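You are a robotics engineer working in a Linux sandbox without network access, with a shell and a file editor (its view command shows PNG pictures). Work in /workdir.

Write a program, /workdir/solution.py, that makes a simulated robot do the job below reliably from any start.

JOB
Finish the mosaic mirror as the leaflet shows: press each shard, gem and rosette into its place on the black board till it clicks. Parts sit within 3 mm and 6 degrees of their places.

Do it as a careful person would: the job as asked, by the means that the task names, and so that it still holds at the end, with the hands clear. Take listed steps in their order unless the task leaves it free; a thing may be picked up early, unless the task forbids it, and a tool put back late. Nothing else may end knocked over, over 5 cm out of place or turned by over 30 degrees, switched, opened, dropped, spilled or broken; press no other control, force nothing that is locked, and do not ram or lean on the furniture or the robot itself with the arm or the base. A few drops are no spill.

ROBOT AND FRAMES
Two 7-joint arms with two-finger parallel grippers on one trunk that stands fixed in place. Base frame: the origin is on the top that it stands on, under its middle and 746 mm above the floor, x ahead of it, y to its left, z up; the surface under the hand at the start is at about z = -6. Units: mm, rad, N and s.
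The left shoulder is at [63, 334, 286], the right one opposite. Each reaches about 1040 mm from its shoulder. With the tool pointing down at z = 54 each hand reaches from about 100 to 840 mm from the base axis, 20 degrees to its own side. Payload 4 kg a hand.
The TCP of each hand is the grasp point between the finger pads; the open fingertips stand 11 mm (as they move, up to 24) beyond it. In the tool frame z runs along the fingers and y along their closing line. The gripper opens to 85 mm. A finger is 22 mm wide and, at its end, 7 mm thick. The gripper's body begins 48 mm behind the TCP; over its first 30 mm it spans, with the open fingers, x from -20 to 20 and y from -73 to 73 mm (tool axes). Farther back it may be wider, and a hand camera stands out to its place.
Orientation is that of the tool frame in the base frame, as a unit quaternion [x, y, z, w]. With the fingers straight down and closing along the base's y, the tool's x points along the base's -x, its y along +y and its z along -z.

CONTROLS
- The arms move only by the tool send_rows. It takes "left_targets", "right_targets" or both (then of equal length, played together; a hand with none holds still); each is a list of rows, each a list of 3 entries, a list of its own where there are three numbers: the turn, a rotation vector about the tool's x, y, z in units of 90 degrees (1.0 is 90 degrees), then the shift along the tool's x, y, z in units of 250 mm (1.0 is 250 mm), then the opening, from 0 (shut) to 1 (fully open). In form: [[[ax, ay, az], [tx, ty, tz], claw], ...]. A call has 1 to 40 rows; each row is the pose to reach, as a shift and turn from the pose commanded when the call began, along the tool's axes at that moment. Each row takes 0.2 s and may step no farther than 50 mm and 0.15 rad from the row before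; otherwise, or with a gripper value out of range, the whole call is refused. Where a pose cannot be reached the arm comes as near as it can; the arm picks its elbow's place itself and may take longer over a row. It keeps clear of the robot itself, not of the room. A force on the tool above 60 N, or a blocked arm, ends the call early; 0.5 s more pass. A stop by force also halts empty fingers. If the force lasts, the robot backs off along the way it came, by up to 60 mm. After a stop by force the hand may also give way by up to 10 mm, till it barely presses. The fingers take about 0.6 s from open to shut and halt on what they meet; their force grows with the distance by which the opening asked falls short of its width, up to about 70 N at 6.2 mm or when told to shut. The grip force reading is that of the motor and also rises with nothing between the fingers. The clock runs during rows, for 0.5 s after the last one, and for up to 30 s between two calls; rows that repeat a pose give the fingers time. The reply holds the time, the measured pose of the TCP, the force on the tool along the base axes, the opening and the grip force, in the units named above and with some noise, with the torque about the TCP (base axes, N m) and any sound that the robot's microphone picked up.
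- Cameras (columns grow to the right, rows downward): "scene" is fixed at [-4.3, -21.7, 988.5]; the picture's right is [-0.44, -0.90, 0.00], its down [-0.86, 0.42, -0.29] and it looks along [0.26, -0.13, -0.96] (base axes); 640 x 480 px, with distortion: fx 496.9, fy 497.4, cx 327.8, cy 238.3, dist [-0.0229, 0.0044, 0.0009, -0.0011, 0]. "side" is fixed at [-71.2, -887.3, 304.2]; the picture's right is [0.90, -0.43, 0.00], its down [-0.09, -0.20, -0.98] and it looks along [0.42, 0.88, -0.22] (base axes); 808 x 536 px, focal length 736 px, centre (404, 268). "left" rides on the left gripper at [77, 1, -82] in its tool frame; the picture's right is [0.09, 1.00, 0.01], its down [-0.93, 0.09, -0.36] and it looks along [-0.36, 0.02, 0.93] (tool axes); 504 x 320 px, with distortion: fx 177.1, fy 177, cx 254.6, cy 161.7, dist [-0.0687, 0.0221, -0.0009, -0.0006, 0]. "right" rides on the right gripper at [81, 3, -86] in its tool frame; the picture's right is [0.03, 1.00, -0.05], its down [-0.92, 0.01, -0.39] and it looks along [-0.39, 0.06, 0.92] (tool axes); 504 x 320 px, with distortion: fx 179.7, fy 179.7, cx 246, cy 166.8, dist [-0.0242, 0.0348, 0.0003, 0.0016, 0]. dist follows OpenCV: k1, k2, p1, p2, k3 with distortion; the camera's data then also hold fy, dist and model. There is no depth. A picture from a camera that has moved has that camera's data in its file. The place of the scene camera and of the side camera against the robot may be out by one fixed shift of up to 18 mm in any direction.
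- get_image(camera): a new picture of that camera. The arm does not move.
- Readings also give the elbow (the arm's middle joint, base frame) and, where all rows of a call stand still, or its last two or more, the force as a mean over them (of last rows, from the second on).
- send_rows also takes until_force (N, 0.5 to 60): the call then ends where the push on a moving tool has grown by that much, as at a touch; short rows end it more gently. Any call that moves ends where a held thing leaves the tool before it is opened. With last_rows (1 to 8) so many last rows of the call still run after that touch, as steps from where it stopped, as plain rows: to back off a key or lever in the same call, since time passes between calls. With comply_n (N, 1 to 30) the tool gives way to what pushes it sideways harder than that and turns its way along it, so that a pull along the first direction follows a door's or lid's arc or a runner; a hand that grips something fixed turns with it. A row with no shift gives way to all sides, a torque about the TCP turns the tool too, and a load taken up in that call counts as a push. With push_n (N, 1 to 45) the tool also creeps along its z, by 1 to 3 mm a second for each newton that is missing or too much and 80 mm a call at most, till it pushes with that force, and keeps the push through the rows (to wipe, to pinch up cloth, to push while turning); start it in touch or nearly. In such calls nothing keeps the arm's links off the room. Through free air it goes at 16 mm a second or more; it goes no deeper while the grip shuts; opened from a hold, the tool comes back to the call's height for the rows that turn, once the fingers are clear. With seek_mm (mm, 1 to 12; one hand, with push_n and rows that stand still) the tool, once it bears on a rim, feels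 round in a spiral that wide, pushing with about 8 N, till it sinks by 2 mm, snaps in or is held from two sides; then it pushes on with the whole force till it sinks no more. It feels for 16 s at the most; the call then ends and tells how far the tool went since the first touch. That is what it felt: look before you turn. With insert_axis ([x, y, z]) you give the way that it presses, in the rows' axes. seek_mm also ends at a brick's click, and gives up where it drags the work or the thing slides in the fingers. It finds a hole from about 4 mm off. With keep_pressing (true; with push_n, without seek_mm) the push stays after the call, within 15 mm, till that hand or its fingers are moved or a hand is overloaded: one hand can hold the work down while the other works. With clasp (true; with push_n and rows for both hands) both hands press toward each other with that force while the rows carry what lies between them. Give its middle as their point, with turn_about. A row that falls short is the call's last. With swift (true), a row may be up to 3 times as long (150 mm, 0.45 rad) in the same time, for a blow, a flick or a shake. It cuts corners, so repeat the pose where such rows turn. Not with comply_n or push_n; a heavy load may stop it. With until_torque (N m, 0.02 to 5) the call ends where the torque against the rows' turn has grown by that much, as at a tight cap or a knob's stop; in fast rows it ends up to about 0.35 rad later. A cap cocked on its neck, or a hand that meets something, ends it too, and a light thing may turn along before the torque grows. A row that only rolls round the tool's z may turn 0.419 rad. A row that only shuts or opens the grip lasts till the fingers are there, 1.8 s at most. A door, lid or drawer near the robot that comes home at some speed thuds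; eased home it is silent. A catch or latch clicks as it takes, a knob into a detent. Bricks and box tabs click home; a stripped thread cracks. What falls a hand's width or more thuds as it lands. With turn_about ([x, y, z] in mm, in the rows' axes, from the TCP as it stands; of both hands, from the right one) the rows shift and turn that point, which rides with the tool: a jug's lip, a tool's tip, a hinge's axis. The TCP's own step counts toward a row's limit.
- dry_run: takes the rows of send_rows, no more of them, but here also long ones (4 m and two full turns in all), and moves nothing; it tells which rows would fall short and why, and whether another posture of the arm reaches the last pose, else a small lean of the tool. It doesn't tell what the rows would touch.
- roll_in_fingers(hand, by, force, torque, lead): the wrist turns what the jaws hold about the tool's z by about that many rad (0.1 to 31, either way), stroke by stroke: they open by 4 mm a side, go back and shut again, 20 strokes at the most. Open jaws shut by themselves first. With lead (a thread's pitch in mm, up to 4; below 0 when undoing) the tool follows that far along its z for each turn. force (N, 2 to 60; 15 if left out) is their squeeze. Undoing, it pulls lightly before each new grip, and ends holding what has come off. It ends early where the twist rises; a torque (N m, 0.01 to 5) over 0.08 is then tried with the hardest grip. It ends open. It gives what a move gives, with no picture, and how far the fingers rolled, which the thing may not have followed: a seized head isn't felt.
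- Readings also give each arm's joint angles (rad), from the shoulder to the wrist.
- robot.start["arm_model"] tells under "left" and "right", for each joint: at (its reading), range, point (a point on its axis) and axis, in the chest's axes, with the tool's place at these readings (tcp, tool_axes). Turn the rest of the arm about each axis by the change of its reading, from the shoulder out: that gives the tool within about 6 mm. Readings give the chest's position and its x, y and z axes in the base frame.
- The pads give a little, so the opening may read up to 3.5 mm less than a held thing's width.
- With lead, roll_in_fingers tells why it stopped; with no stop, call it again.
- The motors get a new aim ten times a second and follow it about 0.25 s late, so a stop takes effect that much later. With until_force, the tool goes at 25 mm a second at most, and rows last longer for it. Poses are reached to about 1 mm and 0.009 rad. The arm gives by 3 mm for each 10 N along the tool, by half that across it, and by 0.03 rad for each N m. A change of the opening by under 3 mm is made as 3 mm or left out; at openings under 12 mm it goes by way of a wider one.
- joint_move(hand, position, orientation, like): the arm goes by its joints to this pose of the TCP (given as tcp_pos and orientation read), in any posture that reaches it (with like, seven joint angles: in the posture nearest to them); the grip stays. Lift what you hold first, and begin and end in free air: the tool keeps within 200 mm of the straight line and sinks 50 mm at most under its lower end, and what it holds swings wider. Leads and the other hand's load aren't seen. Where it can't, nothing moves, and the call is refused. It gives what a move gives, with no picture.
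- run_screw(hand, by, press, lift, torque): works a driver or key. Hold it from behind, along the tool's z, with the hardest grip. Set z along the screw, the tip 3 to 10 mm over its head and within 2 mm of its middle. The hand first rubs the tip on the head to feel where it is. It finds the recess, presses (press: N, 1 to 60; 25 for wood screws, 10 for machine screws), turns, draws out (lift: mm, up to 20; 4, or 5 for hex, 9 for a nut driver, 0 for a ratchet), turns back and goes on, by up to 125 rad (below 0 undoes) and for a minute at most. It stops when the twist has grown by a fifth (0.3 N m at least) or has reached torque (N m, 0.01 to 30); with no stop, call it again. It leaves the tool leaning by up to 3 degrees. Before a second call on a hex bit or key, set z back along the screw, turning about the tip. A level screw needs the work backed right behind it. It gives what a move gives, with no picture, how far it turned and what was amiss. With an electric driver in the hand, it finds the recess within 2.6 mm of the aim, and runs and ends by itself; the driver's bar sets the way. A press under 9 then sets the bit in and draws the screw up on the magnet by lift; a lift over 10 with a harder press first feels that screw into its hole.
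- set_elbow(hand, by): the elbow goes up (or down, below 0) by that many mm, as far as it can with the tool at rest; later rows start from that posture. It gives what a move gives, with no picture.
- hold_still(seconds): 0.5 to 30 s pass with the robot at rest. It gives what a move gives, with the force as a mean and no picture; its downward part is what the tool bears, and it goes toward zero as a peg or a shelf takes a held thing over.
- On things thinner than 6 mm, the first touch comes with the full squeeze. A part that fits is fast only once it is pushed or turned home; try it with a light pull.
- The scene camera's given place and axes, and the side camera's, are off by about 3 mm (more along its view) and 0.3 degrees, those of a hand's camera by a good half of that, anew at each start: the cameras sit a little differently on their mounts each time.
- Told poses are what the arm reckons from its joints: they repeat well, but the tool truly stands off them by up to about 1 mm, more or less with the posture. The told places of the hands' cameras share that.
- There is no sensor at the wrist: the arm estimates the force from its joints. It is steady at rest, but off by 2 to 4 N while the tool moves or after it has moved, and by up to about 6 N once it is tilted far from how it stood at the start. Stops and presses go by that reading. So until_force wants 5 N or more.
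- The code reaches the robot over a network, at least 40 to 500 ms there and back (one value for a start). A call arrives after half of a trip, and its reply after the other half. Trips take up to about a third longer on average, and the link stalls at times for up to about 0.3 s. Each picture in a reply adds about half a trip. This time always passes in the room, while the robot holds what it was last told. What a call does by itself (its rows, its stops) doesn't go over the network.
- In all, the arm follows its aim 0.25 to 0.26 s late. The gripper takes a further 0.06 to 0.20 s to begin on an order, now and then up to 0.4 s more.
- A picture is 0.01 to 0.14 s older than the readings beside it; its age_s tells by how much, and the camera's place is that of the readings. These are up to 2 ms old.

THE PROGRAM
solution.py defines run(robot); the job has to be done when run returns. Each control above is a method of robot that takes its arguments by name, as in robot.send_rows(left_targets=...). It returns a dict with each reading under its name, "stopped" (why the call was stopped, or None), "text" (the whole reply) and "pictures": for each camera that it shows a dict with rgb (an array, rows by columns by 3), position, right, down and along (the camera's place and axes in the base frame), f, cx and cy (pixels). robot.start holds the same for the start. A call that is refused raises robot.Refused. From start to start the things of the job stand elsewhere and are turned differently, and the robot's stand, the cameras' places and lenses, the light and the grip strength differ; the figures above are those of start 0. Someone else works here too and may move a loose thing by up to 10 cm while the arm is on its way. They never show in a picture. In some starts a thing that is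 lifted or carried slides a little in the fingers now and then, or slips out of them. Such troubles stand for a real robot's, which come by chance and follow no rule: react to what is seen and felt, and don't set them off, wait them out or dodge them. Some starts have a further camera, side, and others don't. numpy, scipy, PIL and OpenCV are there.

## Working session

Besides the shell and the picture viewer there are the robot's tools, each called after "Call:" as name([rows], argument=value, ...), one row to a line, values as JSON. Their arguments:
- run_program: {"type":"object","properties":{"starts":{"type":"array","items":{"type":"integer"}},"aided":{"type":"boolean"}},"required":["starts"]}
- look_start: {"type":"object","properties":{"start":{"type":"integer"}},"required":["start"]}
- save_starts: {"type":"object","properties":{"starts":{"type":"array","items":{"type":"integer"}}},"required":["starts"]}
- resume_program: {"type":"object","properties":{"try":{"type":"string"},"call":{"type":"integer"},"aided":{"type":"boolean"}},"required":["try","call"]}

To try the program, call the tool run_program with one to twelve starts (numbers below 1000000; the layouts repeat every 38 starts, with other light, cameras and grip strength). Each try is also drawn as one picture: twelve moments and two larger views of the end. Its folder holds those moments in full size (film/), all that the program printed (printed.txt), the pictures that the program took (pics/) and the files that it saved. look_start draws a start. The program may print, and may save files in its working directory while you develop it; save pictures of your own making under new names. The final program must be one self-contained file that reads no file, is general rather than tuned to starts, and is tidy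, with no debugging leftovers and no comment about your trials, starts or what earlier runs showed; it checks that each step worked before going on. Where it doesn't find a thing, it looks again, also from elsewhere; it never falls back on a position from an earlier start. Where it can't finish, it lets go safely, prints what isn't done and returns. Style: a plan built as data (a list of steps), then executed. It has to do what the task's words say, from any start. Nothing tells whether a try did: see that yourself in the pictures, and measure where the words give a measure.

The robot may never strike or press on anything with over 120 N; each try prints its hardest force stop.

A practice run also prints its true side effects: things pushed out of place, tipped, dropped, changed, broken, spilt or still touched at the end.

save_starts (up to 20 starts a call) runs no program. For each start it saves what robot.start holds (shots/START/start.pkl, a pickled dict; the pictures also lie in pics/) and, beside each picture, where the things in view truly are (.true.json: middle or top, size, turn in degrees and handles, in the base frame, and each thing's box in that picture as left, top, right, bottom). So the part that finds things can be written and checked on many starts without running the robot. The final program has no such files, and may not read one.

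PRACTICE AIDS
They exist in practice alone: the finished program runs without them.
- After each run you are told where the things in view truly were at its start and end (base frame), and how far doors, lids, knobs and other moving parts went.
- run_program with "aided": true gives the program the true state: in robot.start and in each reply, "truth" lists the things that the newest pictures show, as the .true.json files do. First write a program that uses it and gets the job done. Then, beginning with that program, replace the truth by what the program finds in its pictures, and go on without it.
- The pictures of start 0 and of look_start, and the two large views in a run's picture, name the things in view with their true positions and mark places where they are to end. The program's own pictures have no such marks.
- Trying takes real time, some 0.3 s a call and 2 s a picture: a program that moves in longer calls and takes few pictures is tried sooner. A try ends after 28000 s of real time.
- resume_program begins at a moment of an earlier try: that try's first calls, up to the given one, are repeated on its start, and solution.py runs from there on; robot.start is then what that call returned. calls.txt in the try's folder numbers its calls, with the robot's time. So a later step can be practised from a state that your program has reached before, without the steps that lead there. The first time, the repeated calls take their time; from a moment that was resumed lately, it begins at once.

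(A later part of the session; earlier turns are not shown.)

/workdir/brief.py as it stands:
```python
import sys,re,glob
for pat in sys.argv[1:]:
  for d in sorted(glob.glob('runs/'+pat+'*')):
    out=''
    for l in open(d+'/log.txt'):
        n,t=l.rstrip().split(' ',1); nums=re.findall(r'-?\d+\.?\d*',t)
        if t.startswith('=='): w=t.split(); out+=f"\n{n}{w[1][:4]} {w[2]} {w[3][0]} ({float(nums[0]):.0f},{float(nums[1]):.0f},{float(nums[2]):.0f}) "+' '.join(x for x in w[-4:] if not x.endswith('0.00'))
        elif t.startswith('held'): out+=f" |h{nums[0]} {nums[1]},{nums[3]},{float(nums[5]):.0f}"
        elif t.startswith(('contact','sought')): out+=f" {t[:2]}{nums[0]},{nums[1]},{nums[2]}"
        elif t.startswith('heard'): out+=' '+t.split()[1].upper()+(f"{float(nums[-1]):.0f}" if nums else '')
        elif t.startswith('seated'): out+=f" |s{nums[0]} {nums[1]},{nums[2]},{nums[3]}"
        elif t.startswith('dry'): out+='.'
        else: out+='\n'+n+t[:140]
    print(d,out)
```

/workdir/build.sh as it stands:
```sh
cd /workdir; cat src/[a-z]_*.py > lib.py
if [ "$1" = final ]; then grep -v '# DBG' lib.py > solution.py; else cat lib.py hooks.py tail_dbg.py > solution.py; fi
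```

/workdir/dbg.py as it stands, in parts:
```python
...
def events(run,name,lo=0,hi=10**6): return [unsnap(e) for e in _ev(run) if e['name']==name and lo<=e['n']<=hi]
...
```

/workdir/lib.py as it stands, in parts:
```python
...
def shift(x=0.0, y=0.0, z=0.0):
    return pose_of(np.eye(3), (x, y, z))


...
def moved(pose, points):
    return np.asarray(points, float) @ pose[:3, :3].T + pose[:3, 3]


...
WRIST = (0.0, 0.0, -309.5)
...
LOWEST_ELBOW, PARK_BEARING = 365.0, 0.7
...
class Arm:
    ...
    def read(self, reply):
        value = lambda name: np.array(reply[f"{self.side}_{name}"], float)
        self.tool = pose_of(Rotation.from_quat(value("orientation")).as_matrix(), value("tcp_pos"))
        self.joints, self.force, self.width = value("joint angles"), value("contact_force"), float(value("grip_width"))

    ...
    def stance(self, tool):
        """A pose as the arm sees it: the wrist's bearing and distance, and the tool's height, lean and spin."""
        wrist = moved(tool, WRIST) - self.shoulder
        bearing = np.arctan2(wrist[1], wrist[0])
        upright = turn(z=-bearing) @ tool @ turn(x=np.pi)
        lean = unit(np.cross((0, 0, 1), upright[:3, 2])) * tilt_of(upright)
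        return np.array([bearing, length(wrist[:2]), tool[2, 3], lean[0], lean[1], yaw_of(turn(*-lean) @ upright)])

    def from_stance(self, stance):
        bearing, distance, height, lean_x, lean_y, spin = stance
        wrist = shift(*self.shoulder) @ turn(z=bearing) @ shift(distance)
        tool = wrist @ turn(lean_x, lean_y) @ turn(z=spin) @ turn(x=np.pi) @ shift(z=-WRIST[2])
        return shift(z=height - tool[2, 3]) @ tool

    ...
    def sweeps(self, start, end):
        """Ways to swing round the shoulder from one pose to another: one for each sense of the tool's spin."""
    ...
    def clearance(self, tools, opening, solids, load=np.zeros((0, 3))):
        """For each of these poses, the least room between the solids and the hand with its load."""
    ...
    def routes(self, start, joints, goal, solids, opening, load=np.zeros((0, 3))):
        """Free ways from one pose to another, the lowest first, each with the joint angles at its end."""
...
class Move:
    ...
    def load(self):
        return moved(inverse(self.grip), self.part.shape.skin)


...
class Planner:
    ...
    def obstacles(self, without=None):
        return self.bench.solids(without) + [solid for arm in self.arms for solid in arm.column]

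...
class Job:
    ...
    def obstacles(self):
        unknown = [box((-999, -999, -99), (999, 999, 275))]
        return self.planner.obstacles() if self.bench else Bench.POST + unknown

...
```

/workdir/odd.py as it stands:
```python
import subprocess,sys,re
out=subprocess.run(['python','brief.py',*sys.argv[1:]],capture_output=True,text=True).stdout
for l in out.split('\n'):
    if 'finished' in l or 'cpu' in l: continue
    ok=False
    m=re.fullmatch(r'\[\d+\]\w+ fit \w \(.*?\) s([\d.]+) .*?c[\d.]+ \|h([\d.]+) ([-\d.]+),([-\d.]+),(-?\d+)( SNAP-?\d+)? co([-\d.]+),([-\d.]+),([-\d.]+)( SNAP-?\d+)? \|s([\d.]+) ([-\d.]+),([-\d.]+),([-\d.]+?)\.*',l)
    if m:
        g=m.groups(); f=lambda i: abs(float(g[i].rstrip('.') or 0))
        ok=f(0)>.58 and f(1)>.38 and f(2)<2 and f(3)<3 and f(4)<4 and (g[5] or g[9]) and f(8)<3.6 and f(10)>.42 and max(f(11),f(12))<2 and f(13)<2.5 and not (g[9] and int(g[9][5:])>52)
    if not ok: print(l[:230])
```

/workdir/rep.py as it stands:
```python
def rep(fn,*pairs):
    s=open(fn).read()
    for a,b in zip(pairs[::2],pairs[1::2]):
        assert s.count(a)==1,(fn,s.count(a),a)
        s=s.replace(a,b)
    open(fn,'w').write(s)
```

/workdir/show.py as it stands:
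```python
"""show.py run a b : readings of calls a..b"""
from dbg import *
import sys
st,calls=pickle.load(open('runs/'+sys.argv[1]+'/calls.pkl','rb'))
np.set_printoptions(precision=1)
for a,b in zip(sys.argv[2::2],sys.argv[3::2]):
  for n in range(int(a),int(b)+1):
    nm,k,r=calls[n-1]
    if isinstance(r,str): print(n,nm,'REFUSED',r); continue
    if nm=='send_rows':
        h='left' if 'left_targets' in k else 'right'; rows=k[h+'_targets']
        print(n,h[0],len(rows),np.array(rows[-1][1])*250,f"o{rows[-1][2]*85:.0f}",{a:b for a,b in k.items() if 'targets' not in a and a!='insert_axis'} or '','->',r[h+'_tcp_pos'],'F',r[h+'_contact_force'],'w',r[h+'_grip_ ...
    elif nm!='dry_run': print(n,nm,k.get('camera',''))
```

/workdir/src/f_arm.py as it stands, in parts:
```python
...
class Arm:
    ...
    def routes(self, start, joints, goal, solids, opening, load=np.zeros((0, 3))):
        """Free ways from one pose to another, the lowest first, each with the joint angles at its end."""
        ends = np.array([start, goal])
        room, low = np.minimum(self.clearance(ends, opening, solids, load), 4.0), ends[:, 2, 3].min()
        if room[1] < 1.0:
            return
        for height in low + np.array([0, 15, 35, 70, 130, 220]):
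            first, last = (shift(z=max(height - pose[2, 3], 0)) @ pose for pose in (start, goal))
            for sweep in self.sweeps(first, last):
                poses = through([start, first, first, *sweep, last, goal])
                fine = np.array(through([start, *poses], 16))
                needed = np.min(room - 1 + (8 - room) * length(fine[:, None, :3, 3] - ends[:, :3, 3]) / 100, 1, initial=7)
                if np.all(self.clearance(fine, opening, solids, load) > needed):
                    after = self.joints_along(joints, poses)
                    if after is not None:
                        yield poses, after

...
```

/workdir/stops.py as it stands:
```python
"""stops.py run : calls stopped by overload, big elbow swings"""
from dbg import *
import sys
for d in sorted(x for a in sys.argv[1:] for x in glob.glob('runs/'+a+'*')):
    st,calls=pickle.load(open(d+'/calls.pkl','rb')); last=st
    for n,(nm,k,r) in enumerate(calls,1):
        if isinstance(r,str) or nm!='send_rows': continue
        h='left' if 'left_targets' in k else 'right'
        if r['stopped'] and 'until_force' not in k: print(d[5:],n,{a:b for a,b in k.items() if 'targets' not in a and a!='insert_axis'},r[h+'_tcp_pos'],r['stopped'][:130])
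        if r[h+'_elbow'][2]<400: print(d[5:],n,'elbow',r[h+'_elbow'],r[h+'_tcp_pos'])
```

Call:
run_program(starts=[167484,94,559870,588219,811548,472893,982284,261615])

```text
start 167484: the program ran to its end; ended at 757 s after 508 calls; force stops 0; side effects: none; picture: runs/020_start167484/film.png
truly, at the start (base frame, mm): black mirror board middle [309.0, -22.0, 8.0], turned -88.0 degrees; blue shard middle [368.0, -190.0, 18.0], turned 55.0 degrees; yellow shard middle [141.0, 218.0, 6.0], turned 18.0 degrees; pink shard middle [304.0, 301.0, 18.0], turned -76.0 degrees; teal shard middle [243.0, -371.0, 18.0], turned -119.0 degrees; orange shard middle [198.0, -246.0, 18.0], turned -8.0 degrees; purple shard middle [326.0, 223.0, 18.0], turned -44.0 degrees; green shard middle [327.0, -364.0, 18.0], turned 74.0 degrees; red shard middle [181.0, 387.0, 6.0], turned -46.0 degrees; white gem middle [422.0, 246.0, 18.0], turned -46.0 degrees; white gem middle [398.0, -287.0, 18.0], turned 147.0 degrees; gold rosette middle [407.0, 328.0, 13.0], turned -158.0 degrees; gold rosette middle [423.0, -217.0, 13.0], turned -8.0 degrees; gold rosette middle [415.0, 186.0, 13.0], turned -179.0 degrees; gold rosette middle [433.0, -359.0, 13.0], turned -27.0 degrees; mirror leaflet middle [601.0, -11.0, 131.0], turned -85.0 degrees
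truly, at the end (base frame, mm): black mirror board middle [291.0, -19.0, 8.0], turned -87.0 degrees; blue shard middle [333.0, -64.0, 20.0], turned -87.0 degrees; yellow shard middle [348.0, -15.0, 20.0], turned -86.0 degrees; pink shard middle [323.0, 36.0, 20.0], turned -87.0 degrees; teal shard middle [277.0, 48.0, 20.0], turned -87.0 degrees; orange shard middle [225.0, 31.0, 20.0], turned -87.0 degrees; purple shard middle [213.0, -20.0, 20.0], turned -87.0 degrees; green shard middle [230.0, -69.0, 20.0], turned -87.0 degrees; red shard middle [286.0, -87.0, 20.0], turned -87.0 degrees; white gem middle [275.0, 95.0, 20.0], turned -87.0 degrees; white gem middle [287.0, -135.0, 20.0], turned 93.0 degrees; gold rosette middle [204.0, 92.0, 15.0], turned -152.0 degrees; gold rosette middle [357.0, -131.0, 15.0], turned -1.0 degrees; gold rosette middle [345.0, 99.0, 15.0], turned -172.0 degrees; gold rosette middle [216.0, -138.0, 15.0], turned 96.0 degrees; blue shorts middle [419.0, 508.0, 36.0], its own corners (two of the hem, then the upper outer ends) [[427.0, 554.0, 4.0], [298.0, 537.0, 4.0], [306.0, 432.0, 8.0], [456.0, 417.0, 5.0]], the middle of its top edge [345.0, 483.0, 4.0], 18% lying open
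[55] find the board and the parts: the board is not where it seemed to be
[231] press in the red shard: the right arm finds no way
[508] The mosaic mirror is finished.

start 94: the program ran to its end; ended at 664 s after 453 calls; force stops 0; side effects: none; picture: runs/020_start94/film.png
truly, at the start (base frame, mm): black mirror board middle [309.0, -22.0, 8.0], turned -88.0 degrees; blue shard middle [368.0, -190.0, 18.0], turned 56.0 degrees; yellow shard middle [141.0, 218.0, 6.0], turned 18.0 degrees; pink shard middle [304.0, 301.0, 18.0], turned -76.0 degrees; teal shard middle [243.0, -371.0, 18.0], turned -119.0 degrees; orange shard middle [198.0, -246.0, 18.0], turned -8.0 degrees; purple shard middle [326.0, 223.0, 18.0], turned -44.0 degrees; green shard middle [327.0, -364.0, 18.0], turned 74.0 degrees; red shard middle [180.0, 394.0, 6.0], turned -36.0 degrees; white gem middle [422.0, 246.0, 18.0], turned -46.0 degrees; white gem middle [398.0, -287.0, 18.0], turned 147.0 degrees; gold rosette middle [407.0, 328.0, 13.0], turned -158.0 degrees; gold rosette middle [423.0, -217.0, 13.0], turned -8.0 degrees; gold rosette middle [415.0, 186.0, 13.0], turned -179.0 degrees; gold rosette middle [433.0, -359.0, 13.0], turned -27.0 degrees; mirror leaflet middle [601.0, -11.0, 131.0], turned -85.0 degrees
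truly, at the end (base frame, mm): black mirror board middle [311.0, -22.0, 8.0], turned -88.0 degrees; blue shard middle [352.0, -68.0, 20.0], turned -88.0 degrees; yellow shard middle [368.0, -18.0, 20.0], turned -88.0 degrees; pink shard middle [344.0, 33.0, 20.0], turned -88.0 degrees; teal shard middle [298.0, 45.0, 20.0], turned -88.0 degrees; orange shard middle [245.0, 29.0, 20.0], turned -87.0 degrees; purple shard middle [233.0, -21.0, 20.0], turned -88.0 degrees; green shard middle [249.0, -71.0, 20.0], turned -87.0 degrees; red shard middle [304.0, -90.0, 20.0], turned -88.0 degrees; white gem middle [296.0, 93.0, 20.0], turned -88.0 degrees; white gem middle [305.0, -137.0, 20.0], turned 92.0 degrees; gold rosette middle [226.0, 90.0, 15.0], turned -152.0 degrees; gold rosette middle [375.0, -135.0, 15.0], turned 0.0 degrees; gold rosette middle [366.0, 95.0, 15.0], turned -174.0 degrees; gold rosette middle [234.0, -140.0, 15.0], turned -22.0 degrees; blue shorts middle [419.0, 508.0, 36.0], its own corners (two of the hem, then the upper outer ends) [[427.0, 554.0, 4.0], [298.0, 537.0, 4.0], [306.0, 432.0, 8.0], [456.0, 417.0, 5.0]], the middle of its top edge [345.0, 483.0, 4.0], 18% lying open
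[231] press in the purple shard: the purple part is not where it was
[453] The mosaic mirror is finished.

start 559870: the program ran to its end; ended at 797 s after 469 calls; force stops 0; side effects: none; picture: runs/020_start559870/film.png
truly, at the start (base frame, mm): black mirror board middle [324.0, -79.0, 3.0], turned -97.0 degrees; blue shard middle [331.0, -290.0, 13.0], turned -36.0 degrees; yellow shard middle [171.0, -293.0, 13.0], turned 68.0 degrees; pink shard middle [393.0, 245.0, 13.0], turned 93.0 degrees; teal shard middle [209.0, -394.0, 13.0], turned -106.0 degrees; orange shard middle [287.0, 106.0, 13.0], turned -118.0 degrees; purple shard middle [408.0, -345.0, 13.0], turned 8.0 degrees; green shard middle [291.0, -391.0, 13.0], turned -41.0 degrees; red shard middle [188.0, 276.0, 1.0], turned -67.0 degrees; white gem middle [494.0, 158.0, 13.0], turned 166.0 degrees; white gem middle [390.0, 161.0, 13.0], turned 51.0 degrees; gold rosette middle [483.0, 256.0, 9.0], turned 16.0 degrees; gold rosette middle [400.0, -295.0, 9.0], turned 165.0 degrees; gold rosette middle [466.0, 108.0, 9.0], turned 153.0 degrees; gold rosette middle [387.0, -444.0, 9.0], turned -79.0 degrees; first shard tray middle [376.0, 193.0, -1.0], turned -96.0 degrees
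truly, at the end (base frame, mm): black mirror board middle [322.0, -82.0, 3.0], turned -97.0 degrees; blue shard middle [356.0, -136.0, 15.0], turned -97.0 degrees; yellow shard middle [381.0, -88.0, 15.0], turned -97.0 degrees; pink shard middle [365.0, -31.0, 15.0], turned -98.0 degrees; teal shard middle [320.0, -10.0, 15.0], turned -97.0 degrees; orange shard middle [263.0, -18.0, 15.0], turned -98.0 degrees; purple shard middle [241.0, -67.0, 15.0], turned -98.0 degrees; green shard middle [249.0, -121.0, 15.0], turned -97.0 degrees; red shard middle [303.0, -150.0, 15.0], turned -98.0 degrees; white gem middle [295.0, -199.0, 15.0], turned -97.0 degrees; white gem middle [326.0, 39.0, 15.0], turned 83.0 degrees; gold rosette middle [253.0, 49.0, 11.0], turned 21.0 degrees; gold rosette middle [368.0, -209.0, 11.0], turned 173.0 degrees; gold rosette middle [399.0, 30.0, 11.0], turned 145.0 degrees; gold rosette middle [222.0, -190.0, 11.0], turned -72.0 degrees; purple t-shirt middle [380.0, -617.0, 33.0], its own corners (two of the hem, then the upper outer ends) [[395.0, -538.0, -1.0], [403.0, -616.0, -1.0], [280.0, -621.0, -1.0], [460.0, -567.0, 1.0]], the middle of its top edge [316.0, -700.0, -1.0], 17% lying open
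[284] press in gem 1: the gem part is not where it was
[469] The mosaic mirror is finished.

start 588219: the program ran to its end; ended at 710 s after 421 calls; force stops 0; side effects: none; picture: runs/020_start588219/film.png
truly, at the start (base frame, mm): black mirror board middle [329.0, -72.0, 5.0], turned 13.0 degrees; blue shard middle [324.0, 173.0, 16.0], turned -151.0 degrees; yellow shard middle [260.0, 135.0, 16.0], turned 106.0 degrees; pink shard middle [416.0, -395.0, 16.0], turned -85.0 degrees; teal shard middle [394.0, -236.0, 16.0], turned 42.0 degrees; orange shard middle [274.0, -337.0, 16.0], turned 138.0 degrees; purple shard middle [307.0, -424.0, 16.0], turned 146.0 degrees; green shard middle [324.0, 262.0, 16.0], turned -142.0 degrees; red shard middle [139.0, 231.0, 3.0], turned 11.0 degrees; white gem middle [455.0, 239.0, 16.0], turned 90.0 degrees; white gem middle [506.0, -310.0, 16.0], turned 45.0 degrees; gold rosette middle [436.0, 294.0, 11.0], turned 5.0 degrees; gold rosette middle [495.0, -240.0, 11.0], turned 6.0 degrees; gold rosette middle [455.0, 135.0, 11.0], turned 84.0 degrees; gold rosette middle [523.0, -397.0, 11.0], turned 147.0 degrees; mirror leaflet middle [636.0, -22.0, 127.0], turned -83.0 degrees
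truly, at the end (base frame, mm): black mirror board middle [329.0, -71.0, 5.0], turned 13.0 degrees; blue shard middle [371.0, -17.0, 18.0], turned 12.0 degrees; yellow shard middle [313.0, -10.0, 18.0], turned 13.0 degrees; pink shard middle [262.0, -46.0, 18.0], turned 12.0 degrees; teal shard middle [257.0, -100.0, 18.0], turned 12.0 degrees; orange shard middle [286.0, -154.0, 18.0], turned 13.0 degrees; purple shard middle [344.0, -158.0, 18.0], turned 13.0 degrees; green shard middle [395.0, -130.0, 18.0], turned 13.0 degrees; red shard middle [405.0, -65.0, 18.0], turned 13.0 degrees; white gem middle [457.0, -55.0, 18.0], turned 12.0 degrees; white gem middle [206.0, -111.0, 18.0], turned -168.0 degrees; gold rosette middle [474.0, -132.0, 13.0], turned 28.0 degrees; gold rosette middle [440.0, 22.0, 13.0], turned 42.0 degrees; gold rosette middle [188.0, -34.0, 13.0], turned 43.0 degrees; gold rosette middle [223.0, -188.0, 13.0], turned 102.0 degrees; blue shorts middle [416.0, 471.0, 32.0], its own corners (two of the hem, then the upper outer ends) [[420.0, 518.0, 0.0], [293.0, 489.0, 0.0], [310.0, 386.0, 4.0], [460.0, 383.0, 1.0]], the middle of its top edge [345.0, 440.0, 0.0], 18% lying open
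[421] The mosaic mirror is finished.

start 811548: the program ran to its end; ended at 581 s after 415 calls; force stops 0; side effects: none; picture: runs/020_start811548/film.png
truly, at the start (base frame, mm): black mirror board middle [364.0, 43.0, 6.0], turned -96.0 degrees; blue shard middle [503.0, 316.0, 17.0], turned -136.0 degrees; yellow shard middle [290.0, 288.0, 17.0], turned 124.0 degrees; pink shard middle [351.0, -301.0, 17.0], turned 55.0 degrees; teal shard middle [273.0, -292.0, 17.0], turned 34.0 degrees; orange shard middle [169.0, -193.0, 11.0], turned -170.0 degrees; purple shard middle [388.0, -174.0, 17.0], turned 3.0 degrees; green shard middle [397.0, 350.0, 17.0], turned -138.0 degrees; red shard middle [242.0, 448.0, 10.0], turned 36.0 degrees; white gem middle [378.0, 283.0, 17.0], turned 102.0 degrees; white gem middle [436.0, -261.0, 17.0], turned -119.0 degrees; gold rosette middle [513.0, 382.0, 12.0], turned 7.0 degrees; gold rosette middle [454.0, -168.0, 12.0], turned -102.0 degrees; gold rosette middle [492.0, 228.0, 12.0], turned 70.0 degrees; gold rosette middle [441.0, -323.0, 12.0], turned -24.0 degrees; second shard tray middle [344.0, -237.0, 3.0], turned -95.0 degrees
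truly, at the end (base frame, mm): black mirror board middle [363.0, 44.0, 6.0], turned -96.0 degrees; blue shard middle [400.0, -12.0, 19.0], turned -96.0 degrees; yellow shard middle [425.0, 39.0, 19.0], turned -96.0 degrees; pink shard middle [407.0, 97.0, 19.0], turned -96.0 degrees; teal shard middle [359.0, 118.0, 19.0], turned -96.0 degrees; orange shard middle [300.0, 108.0, 19.0], turned -96.0 degrees; purple shard middle [279.0, 56.0, 19.0], turned -96.0 degrees; green shard middle [288.0, 0.0, 19.0], turned -96.0 degrees; red shard middle [345.0, -28.0, 19.0], turned -96.0 degrees; white gem middle [365.0, 169.0, 19.0], turned 84.0 degrees; white gem middle [338.0, -80.0, 19.0], turned -96.0 degrees; gold rosette middle [289.0, 177.0, 15.0], turned 55.0 degrees; gold rosette middle [414.0, -88.0, 15.0], turned -97.0 degrees; gold rosette middle [441.0, 161.0, 15.0], turned 54.0 degrees; gold rosette middle [262.0, -72.0, 15.0], turned -33.0 degrees; purple t-shirt middle [433.0, -494.0, 36.0], its own corners (two of the hem, then the upper outer ends) [[446.0, -415.0, 2.0], [456.0, -492.0, 2.0], [333.0, -500.0, 2.0], [512.0, -442.0, 3.0]], the middle of its top edge [371.0, -577.0, 2.0], 17% lying open
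[415] The mosaic mirror is finished.

start 472893: the program ran to its end; ended at 777 s after 493 calls; force stops 0; side effects: none; picture: runs/020_start472893/film.png
truly, at the start (base frame, mm): black mirror board middle [348.0, -55.0, 6.0], turned -88.0 degrees; blue shard middle [463.0, 199.0, 17.0], turned -62.0 degrees; yellow shard middle [251.0, 214.0, 17.0], turned -66.0 degrees; pink shard middle [367.0, -356.0, 17.0], turned -103.0 degrees; teal shard middle [268.0, -403.0, 17.0], turned 169.0 degrees; orange shard middle [177.0, -363.0, 10.0], turned -127.0 degrees; purple shard middle [371.0, 142.0, 17.0], turned -92.0 degrees; green shard middle [326.0, 292.0, 17.0], turned 33.0 degrees; red shard middle [225.0, 382.0, 5.0], turned -29.0 degrees; white gem middle [354.0, -243.0, 17.0], turned -72.0 degrees; white gem middle [499.0, -314.0, 17.0], turned -62.0 degrees; gold rosette middle [450.0, 300.0, 12.0], turned 39.0 degrees; gold rosette middle [468.0, -248.0, 12.0], turned 129.0 degrees; gold rosette middle [455.0, 144.0, 12.0], turned -14.0 degrees; gold rosette middle [473.0, -403.0, 12.0], turned -136.0 degrees; purple t-shirt middle [490.0, -578.0, 36.0], its own corners (two of the hem, then the upper outer ends) [[492.0, -497.0, 2.0], [512.0, -572.0, 2.0], [392.0, -598.0, 2.0], [561.0, -515.0, 3.0]], the middle of its top edge [440.0, -672.0, 2.0], 17% lying open
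truly, at the end (base frame, mm): black mirror board middle [351.0, -54.0, 6.0], turned -88.0 degrees; blue shard middle [395.0, -105.0, 19.0], turned -88.0 degrees; yellow shard middle [413.0, -51.0, 19.0], turned -89.0 degrees; pink shard middle [387.0, 5.0, 19.0], turned -89.0 degrees; teal shard middle [337.0, 19.0, 19.0], turned -88.0 degrees; orange shard middle [280.0, 1.0, 19.0], turned -88.0 degrees; purple shard middle [266.0, -53.0, 19.0], turned -88.0 degrees; green shard middle [283.0, -107.0, 19.0], turned -88.0 degrees; red shard middle [343.0, -128.0, 19.0], turned -88.0 degrees; white gem middle [336.0, 71.0, 19.0], turned -88.0 degrees; white gem middle [343.0, -180.0, 19.0], turned -88.0 degrees; gold rosette middle [259.0, 68.0, 15.0], turned 68.0 degrees; gold rosette middle [420.0, -178.0, 15.0], turned 153.0 degrees; gold rosette middle [412.0, 73.0, 15.0], turned -29.0 degrees; gold rosette middle [266.0, -183.0, 15.0], turned 151.0 degrees
[493] The mosaic mirror is finished.

start 982284: the program ran to its end; ended at 737 s after 487 calls; force stops 0; side effects: none; picture: runs/020_start982284/film.png
truly, at the start (base frame, mm): black mirror board middle [348.0, -89.0, -1.0], turned -86.0 degrees; blue shard middle [374.0, -263.0, 9.0], turned 177.0 degrees; yellow shard middle [154.0, 164.0, -2.0], turned 69.0 degrees; pink shard middle [381.0, -429.0, 9.0], turned 178.0 degrees; teal shard middle [283.0, -403.0, 9.0], turned 167.0 degrees; orange shard middle [213.0, -321.0, 4.0], turned 97.0 degrees; purple shard middle [476.0, -367.0, 9.0], turned -2.0 degrees; green shard middle [383.0, 215.0, 9.0], turned -11.0 degrees; red shard middle [175.0, 298.0, -2.0], turned 163.0 degrees; white gem middle [429.0, 173.0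, 9.0], turned -49.0 degrees; white gem middle [320.0, 91.0, 9.0], turned 22.0 degrees; gold rosette middle [432.0, 264.0, 5.0], turned 176.0 degrees; gold rosette middle [468.0, -283.0, 5.0], turned 159.0 degrees; gold rosette middle [442.0, 118.0, 5.0], turned 117.0 degrees; gold rosette middle [477.0, -429.0, 5.0], turned 39.0 degrees; mirror leaflet middle [626.0, -44.0, 123.0], turned -87.0 degrees
truly, at the end (base frame, mm): black mirror board middle [317.0, -86.0, -1.0], turned -86.0 degrees; blue shard middle [361.0, -132.0, 12.0], turned -86.0 degrees; yellow shard middle [375.0, -81.0, 12.0], turned -86.0 degrees; pink shard middle [349.0, -29.0, 12.0], turned -86.0 degrees; teal shard middle [301.0, -18.0, 12.0], turned -86.0 degrees; orange shard middle [249.0, -37.0, 12.0], turned -86.0 degrees; purple shard middle [237.0, -88.0, 12.0], turned -86.0 degrees; green shard middle [255.0, -138.0, 12.0], turned -86.0 degrees; red shard middle [313.0, -156.0, 12.0], turned -86.0 degrees; white gem middle [315.0, -204.0, 12.0], turned -86.0 degrees; white gem middle [298.0, 30.0, 12.0], turned 94.0 degrees; gold rosette middle [226.0, 25.0, 7.0], turned -149.0 degrees; gold rosette middle [386.0, -199.0, 7.0], turned -178.0 degrees; gold rosette middle [370.0, 35.0, 7.0], turned 92.0 degrees; gold rosette middle [243.0, -209.0, 7.0], turned -26.0 degrees
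[65] find the board and the parts: the board has moved
[487] The mosaic mirror is finished.

start 261615: the program ran to its end; ended at 600 s after 411 calls; force stops 0; side effects: none; picture: runs/020_start261615/film.png
truly, at the start (base frame, mm): black mirror board middle [355.0, -56.0, 9.0], turned -92.0 degrees; blue shard middle [384.0, 117.0, 20.0], turned 84.0 degrees; yellow shard middle [275.0, 201.0, 20.0], turned -97.0 degrees; pink shard middle [339.0, -382.0, 20.0], turned 18.0 degrees; teal shard middle [258.0, -361.0, 20.0], turned 167.0 degrees; orange shard middle [185.0, -274.0, 8.0], turned 113.0 degrees; purple shard middle [369.0, -241.0, 20.0], turned -41.0 degrees; green shard middle [365.0, 251.0, 20.0], turned 78.0 degrees; red shard middle [254.0, 343.0, 17.0], turned 68.0 degrees; white gem middle [502.0, 208.0, 20.0], turned 135.0 degrees; white gem middle [465.0, -353.0, 20.0], turned 11.0 degrees; gold rosette middle [480.0, 288.0, 15.0], turned -130.0 degrees; gold rosette middle [456.0, -260.0, 15.0], turned -142.0 degrees; gold rosette middle [474.0, 137.0, 15.0], turned 44.0 degrees; gold rosette middle [450.0, -410.0, 15.0], turned -41.0 degrees; second shard tray middle [353.0, -331.0, 6.0], turned -93.0 degrees
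truly, at the end (base frame, mm): black mirror board middle [356.0, -57.0, 9.0], turned -93.0 degrees; blue shard middle [394.0, -109.0, 22.0], turned -93.0 degrees; yellow shard middle [416.0, -58.0, 22.0], turned -93.0 degrees; pink shard middle [395.0, -3.0, 22.0], turned -93.0 degrees; teal shard middle [348.0, 15.0, 22.0], turned -93.0 degrees; orange shard middle [291.0, 2.0, 22.0], turned -93.0 degrees; purple shard middle [273.0, -49.0, 22.0], turned -93.0 degrees; green shard middle [286.0, -103.0, 22.0], turned -93.0 degrees; red shard middle [343.0, -128.0, 22.0], turned -93.0 degrees; white gem middle [351.0, 65.0, 22.0], turned 87.0 degrees; white gem middle [338.0, -178.0, 22.0], turned 87.0 degrees; gold rosette middle [276.0, 69.0, 17.0], turned -96.0 degrees; gold rosette middle [412.0, -182.0, 17.0], turned -122.0 degrees; gold rosette middle [425.0, 61.0, 17.0], turned 29.0 degrees; gold rosette middle [264.0, -174.0, 17.0], turned -93.0 degrees
[411] The mosaic mirror is finished.
```

```bash
cd /workdir && python odd.py 020 | cut -c1-190; python stops.py 020 | cut -c1-200; grep "dry" runs/020_start167484/log.txt | cut -c1-200;  python show.py 020_start167484 222 232
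```

```text
runs/020_start167484 
[55]find the board and the parts: the board is not where it seemed to be
[224]red drag r (181,385,6) s0.89 lean0.42 c13.2
[231]press in the red shard: the right arm finds no way
runs/020_start261615 
runs/020_start472893 
[99]pink fit r (364,-354,17) s0.91 c0.9 |h0.66 -0.2,0.,0 co0.2,0.1,1.9
[127]pink press l (380,7,22) s0.72 c0.0 SNAP39 |s0.65 -0.7,0.5,0.6
[146]yell fit r (253,215,17) s0.94 c0.8 |h0.66 -0.3,-0.,0 co-0.1,0.4,3.2
[173]yell press l (412,-52,24) s0.63 c0.0 SNAP34 |s0.68 0.1,-0.,-0.
[192]blue fit r (462,199,17) s0.85 c0.9 |h0.74 -0.1,0.,-0 co-0.3,0.2,2.1
[218]blue press r (394,-105,24) s0.80 c0.0 SNAP43 |s0.98 0.,0.,-0.
[235]red fit r (227,380,5) s0.91 c3.8 |h0.58 -0.2,-0.,0 co-0.4,-0.6,3.2
[262]red press l (344,-130,24) s0.69 c0.0 SNAP32 |s0.61 0.,0.1,-0.
runs/020_start559870 
[73]teal drag l (206,-394,12) s0.78 lean0.25 c7.8
[190]red fit r (187,272,0) s0.83 c0.8 |h0.58 -0.,-3.4,0 co-0.5,-0.4,0.4 SNAP24 |s0.75 0.,0.,0.
[213]gree fit r (294,-378,12) s0.59 lean0.19 c2.1 |h0.59 -3.9,-0.,-0 co-0.6,-0.4,1.8 SNAP32 |s0.74 0.8,0.2,-0.4
[284]press in gem 1: the gem part is not where it was
runs/020_start588219 
[100]pink fit r (413,-393,15) s0.84 c0.7 |h0.54 0.1,-4.,-0 co-0.3,0.,2.2 SNAP42 |s0.79 -0.4,0.3,0.1
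[255]oran fit l (267,-338,15) s0.81 c3.1 |h0.61 0.1,-3.1,0 co-0.1,0.5,-0.6 SNAP33 |s0.77 -1.4,1.4,0.3
[281]gem fit r (506,-308,15) s0.95 c1.2 |h0.6 -0.3,-0.,0 co-0.1,0.1,2.7 SNAP58 |s0.91 -0.6,0.3,0.
runs/020_start811548 
[172]red fit r (244,449,10) s0.83 tilt0.24 lean0.38 c5.9 |h0.6 -0.4,1.7,-0 co-0.7,-0.3,7.8 |h0.68 -0.3,-2.3,-0 SNAP-2 co-0.5,0.1,3.8 |s0.74 0.7,0.7,-0.8
runs/020_start94 
[116]yell fit r (142,220,6) s0.89 c2.3 |h0.65 -0.,-3.,0 SNAP0 co0.1,0.3,-1.9 |s0.71 -0.6,0.8,-0.6
[166]red drag r (182,392,6) s0.83 lean0.42 c11.0
[231]press in the purple shard: the purple part is not where it was
[389]rose fit l (422,-218,17) s0.85 c0.3 |h0.49 0.1,-0.8,-0 SNAP1 co-0.5,-0.2,-0.4 |s0.73 0.3,-2.6,-0.
runs/020_start982284 
[65]find the board and the parts: the board has moved
[224]red drag r (172,300,-3) s0.96 lean0.42 c7.6

020_start472893 238 elbow [176.0, 59.9, 391.2] [216.4, 365.9, 26.4]
020_start472893 239 elbow [178.1, 59.0, 395.8] [216.8, 366.3, 27.2]
020_start811548 175 elbow [213.1, 50.8, 380.1] [239.6, 446.1, 34.6]
020_start811548 176 elbow [213.1, 50.8, 379.0] [239.4, 446.1, 34.4]
222 r 7 [ 32.4 -59.5  10.1] o0  -> [199.7, 381.1, 82.6] F [0.3, -1.2, -0.8] w 0.0 36.4  
223 get_image right
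226 r 6 [ 0.5 -0.2  0.3] o0  -> [200.2, 381.9, 82.6] F [0.2, -1.4, -0.7] w 0.0 36.7  
227 r 3 [-8.2 -3.8 34.8] o0  -> [185.3, 388.5, 50.4] F [0.4, -0.2, -2.2] w 0.0 37.1  
228 r 5 [-3.3  7.1 18.3] o0 {'until_force': 5} -> [185.9, 389.2, 39.2] F [0.3, 0.0, 0.1] w 0.0 36.4 stopped in row 5 (right hand): the force on the tool changed by as muc 
229 r 20 [ 14.4 -58.1  25.4] o0 {'push_n': 10} -> [138.4, 440.3, 38.9] F [2.6, -2.2, 9.4] w 0.0 37.1  
230 r 3 [  6.3 -10.6 -27.4] o0  -> [137.7, 438.5, 59.5] F [0.9, 1.3, -1.9] w 0.0 36.5  
231 r 10 [-130.3  -40.2 -386.3] o0  -> [136.0, 423.4, 83.0] F [0.9, 0.6, -3.3] w 0.0 37.0  
232 r 2 [  2.3  -3.9 -11.1] o0  -> [136.0, 422.9, 95.9] F [0.4, -0.3, -2.1] w 0.0 37.5  
```

```bash
cd /workdir && cat > t38.py <<'EOF'
from dbg import *
import sys,time
run,n=sys.argv[1],int(sys.argv[2])
st,calls=pickle.load(open('runs/'+run+'/calls.pkl','rb'))
e=events(run,'moves',0,n)[-1]; B=e['args'][0]['bench']; arms=e['args'][0]['arms']; a=arms[1]; pl=Planner(B,arms)
a.read(calls[n-1][2]); a.aim=a.tool; print(e['n'],a.stance(a.tool),a.joints, moved(a.tool,WRIST)); print(calls[n][2]['text'][:300])
pose=a.from_stance([a.outward * PARK_BEARING, 262, 450, 0, 0, 0]); S=pl.obstacles()
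for op in (85,0):
    print(op,a.clearance(a.aim,op,S),[ (len(p),p[len(p)//2][2,3]) for p,_ in a.routes(a.aim,a.joints,pose,S,op)])
    print(a.clearance([shift(z=z)@a.aim for z in range(0,400,30)],op,S))
    for sw in a.sweeps(a.aim,pose): print(a.clearance(sw,op,S)[:12])
EOF
python t38.py 020_start167484 230; python show.py 020_start167484 233 240 | cut -c1-150
```

```text
230 [  1.36 674.48  59.5    0.28  -0.31  -0.31] [ 1.21  1.19 -0.46  0.8   0.19  0.89 -0.37] [200.11 329.76 342.47]
t: 376.1
left_tcp_pos: [258.8, 498.7, 449.3]
left_orientation: [0.939, 0.343, 0.003, 0.0]
left_contact_force: [1.0, -1.1, 0.5]
left_torque: [-0.01, 0.21, -0.27]
left_grip_width: 85.2
left_finger_force: 0.1
left_joint angles: [-0.941, -0.117, -0.19, 1.508, -0.024, 1.744, 0.049]
left_elbow: [26.0, 292
85 [7.23] []
[ 7.23  2.03 -6.03 -6.03 -6.83 -9.77 -9.77 -9.77 -9.77 -9.77 -9.77 -9.77 -9.77 -9.77]
[-2.15 -3.07 15.93  7.02 17.61 21.   21.   21.   21.   21.   21.   21.  ]
[10.62  5.17  5.09 18.37  3.13  7.08 12.73 18.76 21.   21.   21.   21.  ]
0 [7.23] []
[ 7.23  2.03 -6.03 -6.03 -6.83 -9.77 -9.77 -9.77 -9.77 -9.77 -9.77 -9.77 -9.77 -9.77]
[ 3.13 -2.26 -3.13  6.89 21.   21.   21.   21.   21.   21.   21.   21.  ]
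[15.11  8.    3.26 -1.64 -6.27  6.51 21.   21.   21.   21.   21.   21.  ]
234 r 31 [-533.6  397.8 -382.5] o85  -> [273.6, -322.0, 218.3] F [2.6, -0.2, -1.9] w 84.8 0.0  
235 get_image right
237 r 18 [83.  43.  18.6] o85  -> [366.8, -325.9, 199.6] F [1.2, -0.3, -0.3] w 84.8 0.0  
238 get_image right
240 r 20 [ 94.3  64.2 -80.3] o85  -> [342.8, -437.0, 279.8] F [2.2, -0.4, -1.8] w 84.8 0.1  
```

```bash
cd /workdir && python - <<'EOF'
from rep import rep
rep('src/f_arm.py','''        """Free ways from one pose to another, the lowest first, each with the joint angles at its end."""''',
'''        """Free ways from one pose to another, the lowest first, each with the joint angles at its end.

        They rise straight up, or else forward, away from the robot's own columns.
        """''',
'''        for height in low + np.array([0, 15, 35, 70, 130, 220]):
            first, last = (shift(z=max(height - pose[2, 3], 0)) @ pose for pose in (start, goal))
''','''        for ahead, height in ((0, 0), (0, 15), (0, 35), (0, 70), (0, 130), (0, 220), (35, 35), (70, 90)):
            first, last = (shift(ahead, 0, low + height - pose[2, 3]) @ pose if pose[2, 3] < low + height else pose for pose in ends)
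''')
EOF
sh build.sh; python t38.py 020_start167484 230 | grep "^85\|^0 "| sed 's/np.float64//g'; python show.py 020_start472893 103 113 128 135; python show.py 020_start588219 290 296
```

```text
85 [7.23] [(43, (295.68918918918916))]
0 [7.23] [(43, (295.68918918918916))]
103 r 1 [0. 0. 0.] o0  -> [363.2, -354.1, 39.0] F [0.4, -1.3, 2.2] w 35.9 27.0  
104 r 3 [  0.2  -0.1 -29.5] o0  -> [363.6, -353.9, 68.6] F [-0.7, -1.4, -1.4] w 35.9 27.3  
106 r 15 [-295.  -202.9    0.8] o0  -> [381.1, 3.5, 66.5] F [1.3, -1.6, -0.7] w 35.9 26.6  
107 get_image right
108 r 4 [-1.   0.3 18.4] o0  -> [380.2, 3.2, 48.6] F [0.0, -1.0, 0.3] w 35.9 27.0  
109 r 5 [-0.5 -0.6 16.5] o0 {'until_force': 6} -> [380.4, 4.0, 42.0] F [-0.4, -1.4, 1.4] w 35.9 27.2 stopped in row 4 (right hand): the force on the tool changed by as muc 
110 r 5 [ 0.   0.1 10. ] o0  -> [380.4, 4.2, 41.8] F [-4.7, -5.8, 21.3] w 35.9 26.9  
111 r 4 [0.  0.8 8.8] o0  -> [380.6, 4.5, 38.3] F [-4.1, -5.3, 30.5] w 35.9 26.8  
112 r 4 [0.  0.7 6.2] o0  -> [380.6, 4.5, 38.3] F [-5.2, -7.9, 42.2] w 35.9 27.1  
113 r 3 [0.1 1.1 2.8] o0  -> [380.6, 4.5, 38.3] F [-4.9, -7.3, 47.9] w 35.9 26.6  
129 l 6 [-2.7 -1.   0.5] o0  -> [380.0, 7.5, 79.7] F [0.6, -0.3, 0.4] w 0.0 21.5  
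130 l 2 [ 0.3  0.3 15.2] o0  -> [380.3, 6.7, 63.8] F [1.2, -0.4, -0.2] w 0.0 21.7  
131 l 5 [-0.6 -0.1 19.3] o0 {'until_force': 5} -> [379.8, 6.9, 52.4] F [0.9, -1.3, 1.0] w 0.0 17.0 stopped in row 5 (left hand): the force on the tool changed by as much 
132 l 5 [ 0.   0.1 10. ] o0  -> [379.8, 6.5, 52.1] F [-2.9, 2.0, 20.3] w 0.0 17.3  
133 l 5 [-0.6  0.1 10. ] o0  -> [379.9, 6.3, 51.1] F [-6.7, 6.4, 39.0] w 0.0 17.2  snap
134 l 4 [  1.1   0.1 -18.7] o0  -> [379.9, 6.3, 51.3] F [1.0, -1.2, 0.3] w 0.0 20.9  
135 l 3 [  0.   -0.2 -35. ] o50  -> [380.7, 6.8, 86.2] F [0.5, -0.6, 0.1] w 50.5 0.1  
290 r 4 [-0.7 -0.2 21.3] o0  -> [204.8, -112.2, 45.2] F [-1.1, 1.5, 1.0] w 34.3 93.0  
291 r 5 [ 0.5  0.9 16.3] o0 {'until_force': 6} -> [205.7, -111.3, 39.6] F [-1.9, 0.8, 0.4] w 34.3 92.9 stopped in row 4 (right hand): the force on the tool changed by as muc 
292 r 5 [-0.1 -0.1 10. ] o0  -> [205.4, -111.1, 39.3] F [-1.9, -0.7, 34.8] w 34.3 92.6  
293 r 3 [-0.3 -0.2  5.1] o0  -> [205.4, -111.5, 38.0] F [2.7, -1.6, 57.7] w 34.8 92.9  snap
294 r 3 [  0.2  -0.  -13.5] o0  -> [205.4, -111.5, 38.0] F [-0.8, 2.8, 4.6] w 34.3 92.6  
295 r 1 [0. 0. 0.] o42  -> [205.1, -112.4, 38.1] F [-1.1, 1.1, 1.1] w 42.0 0.0  
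296 r 3 [  0.2   0.1 -35. ] o42  -> [205.4, -112.0, 73.0] F [-2.2, 2.1, -1.3] w 42.0 0.0  
```

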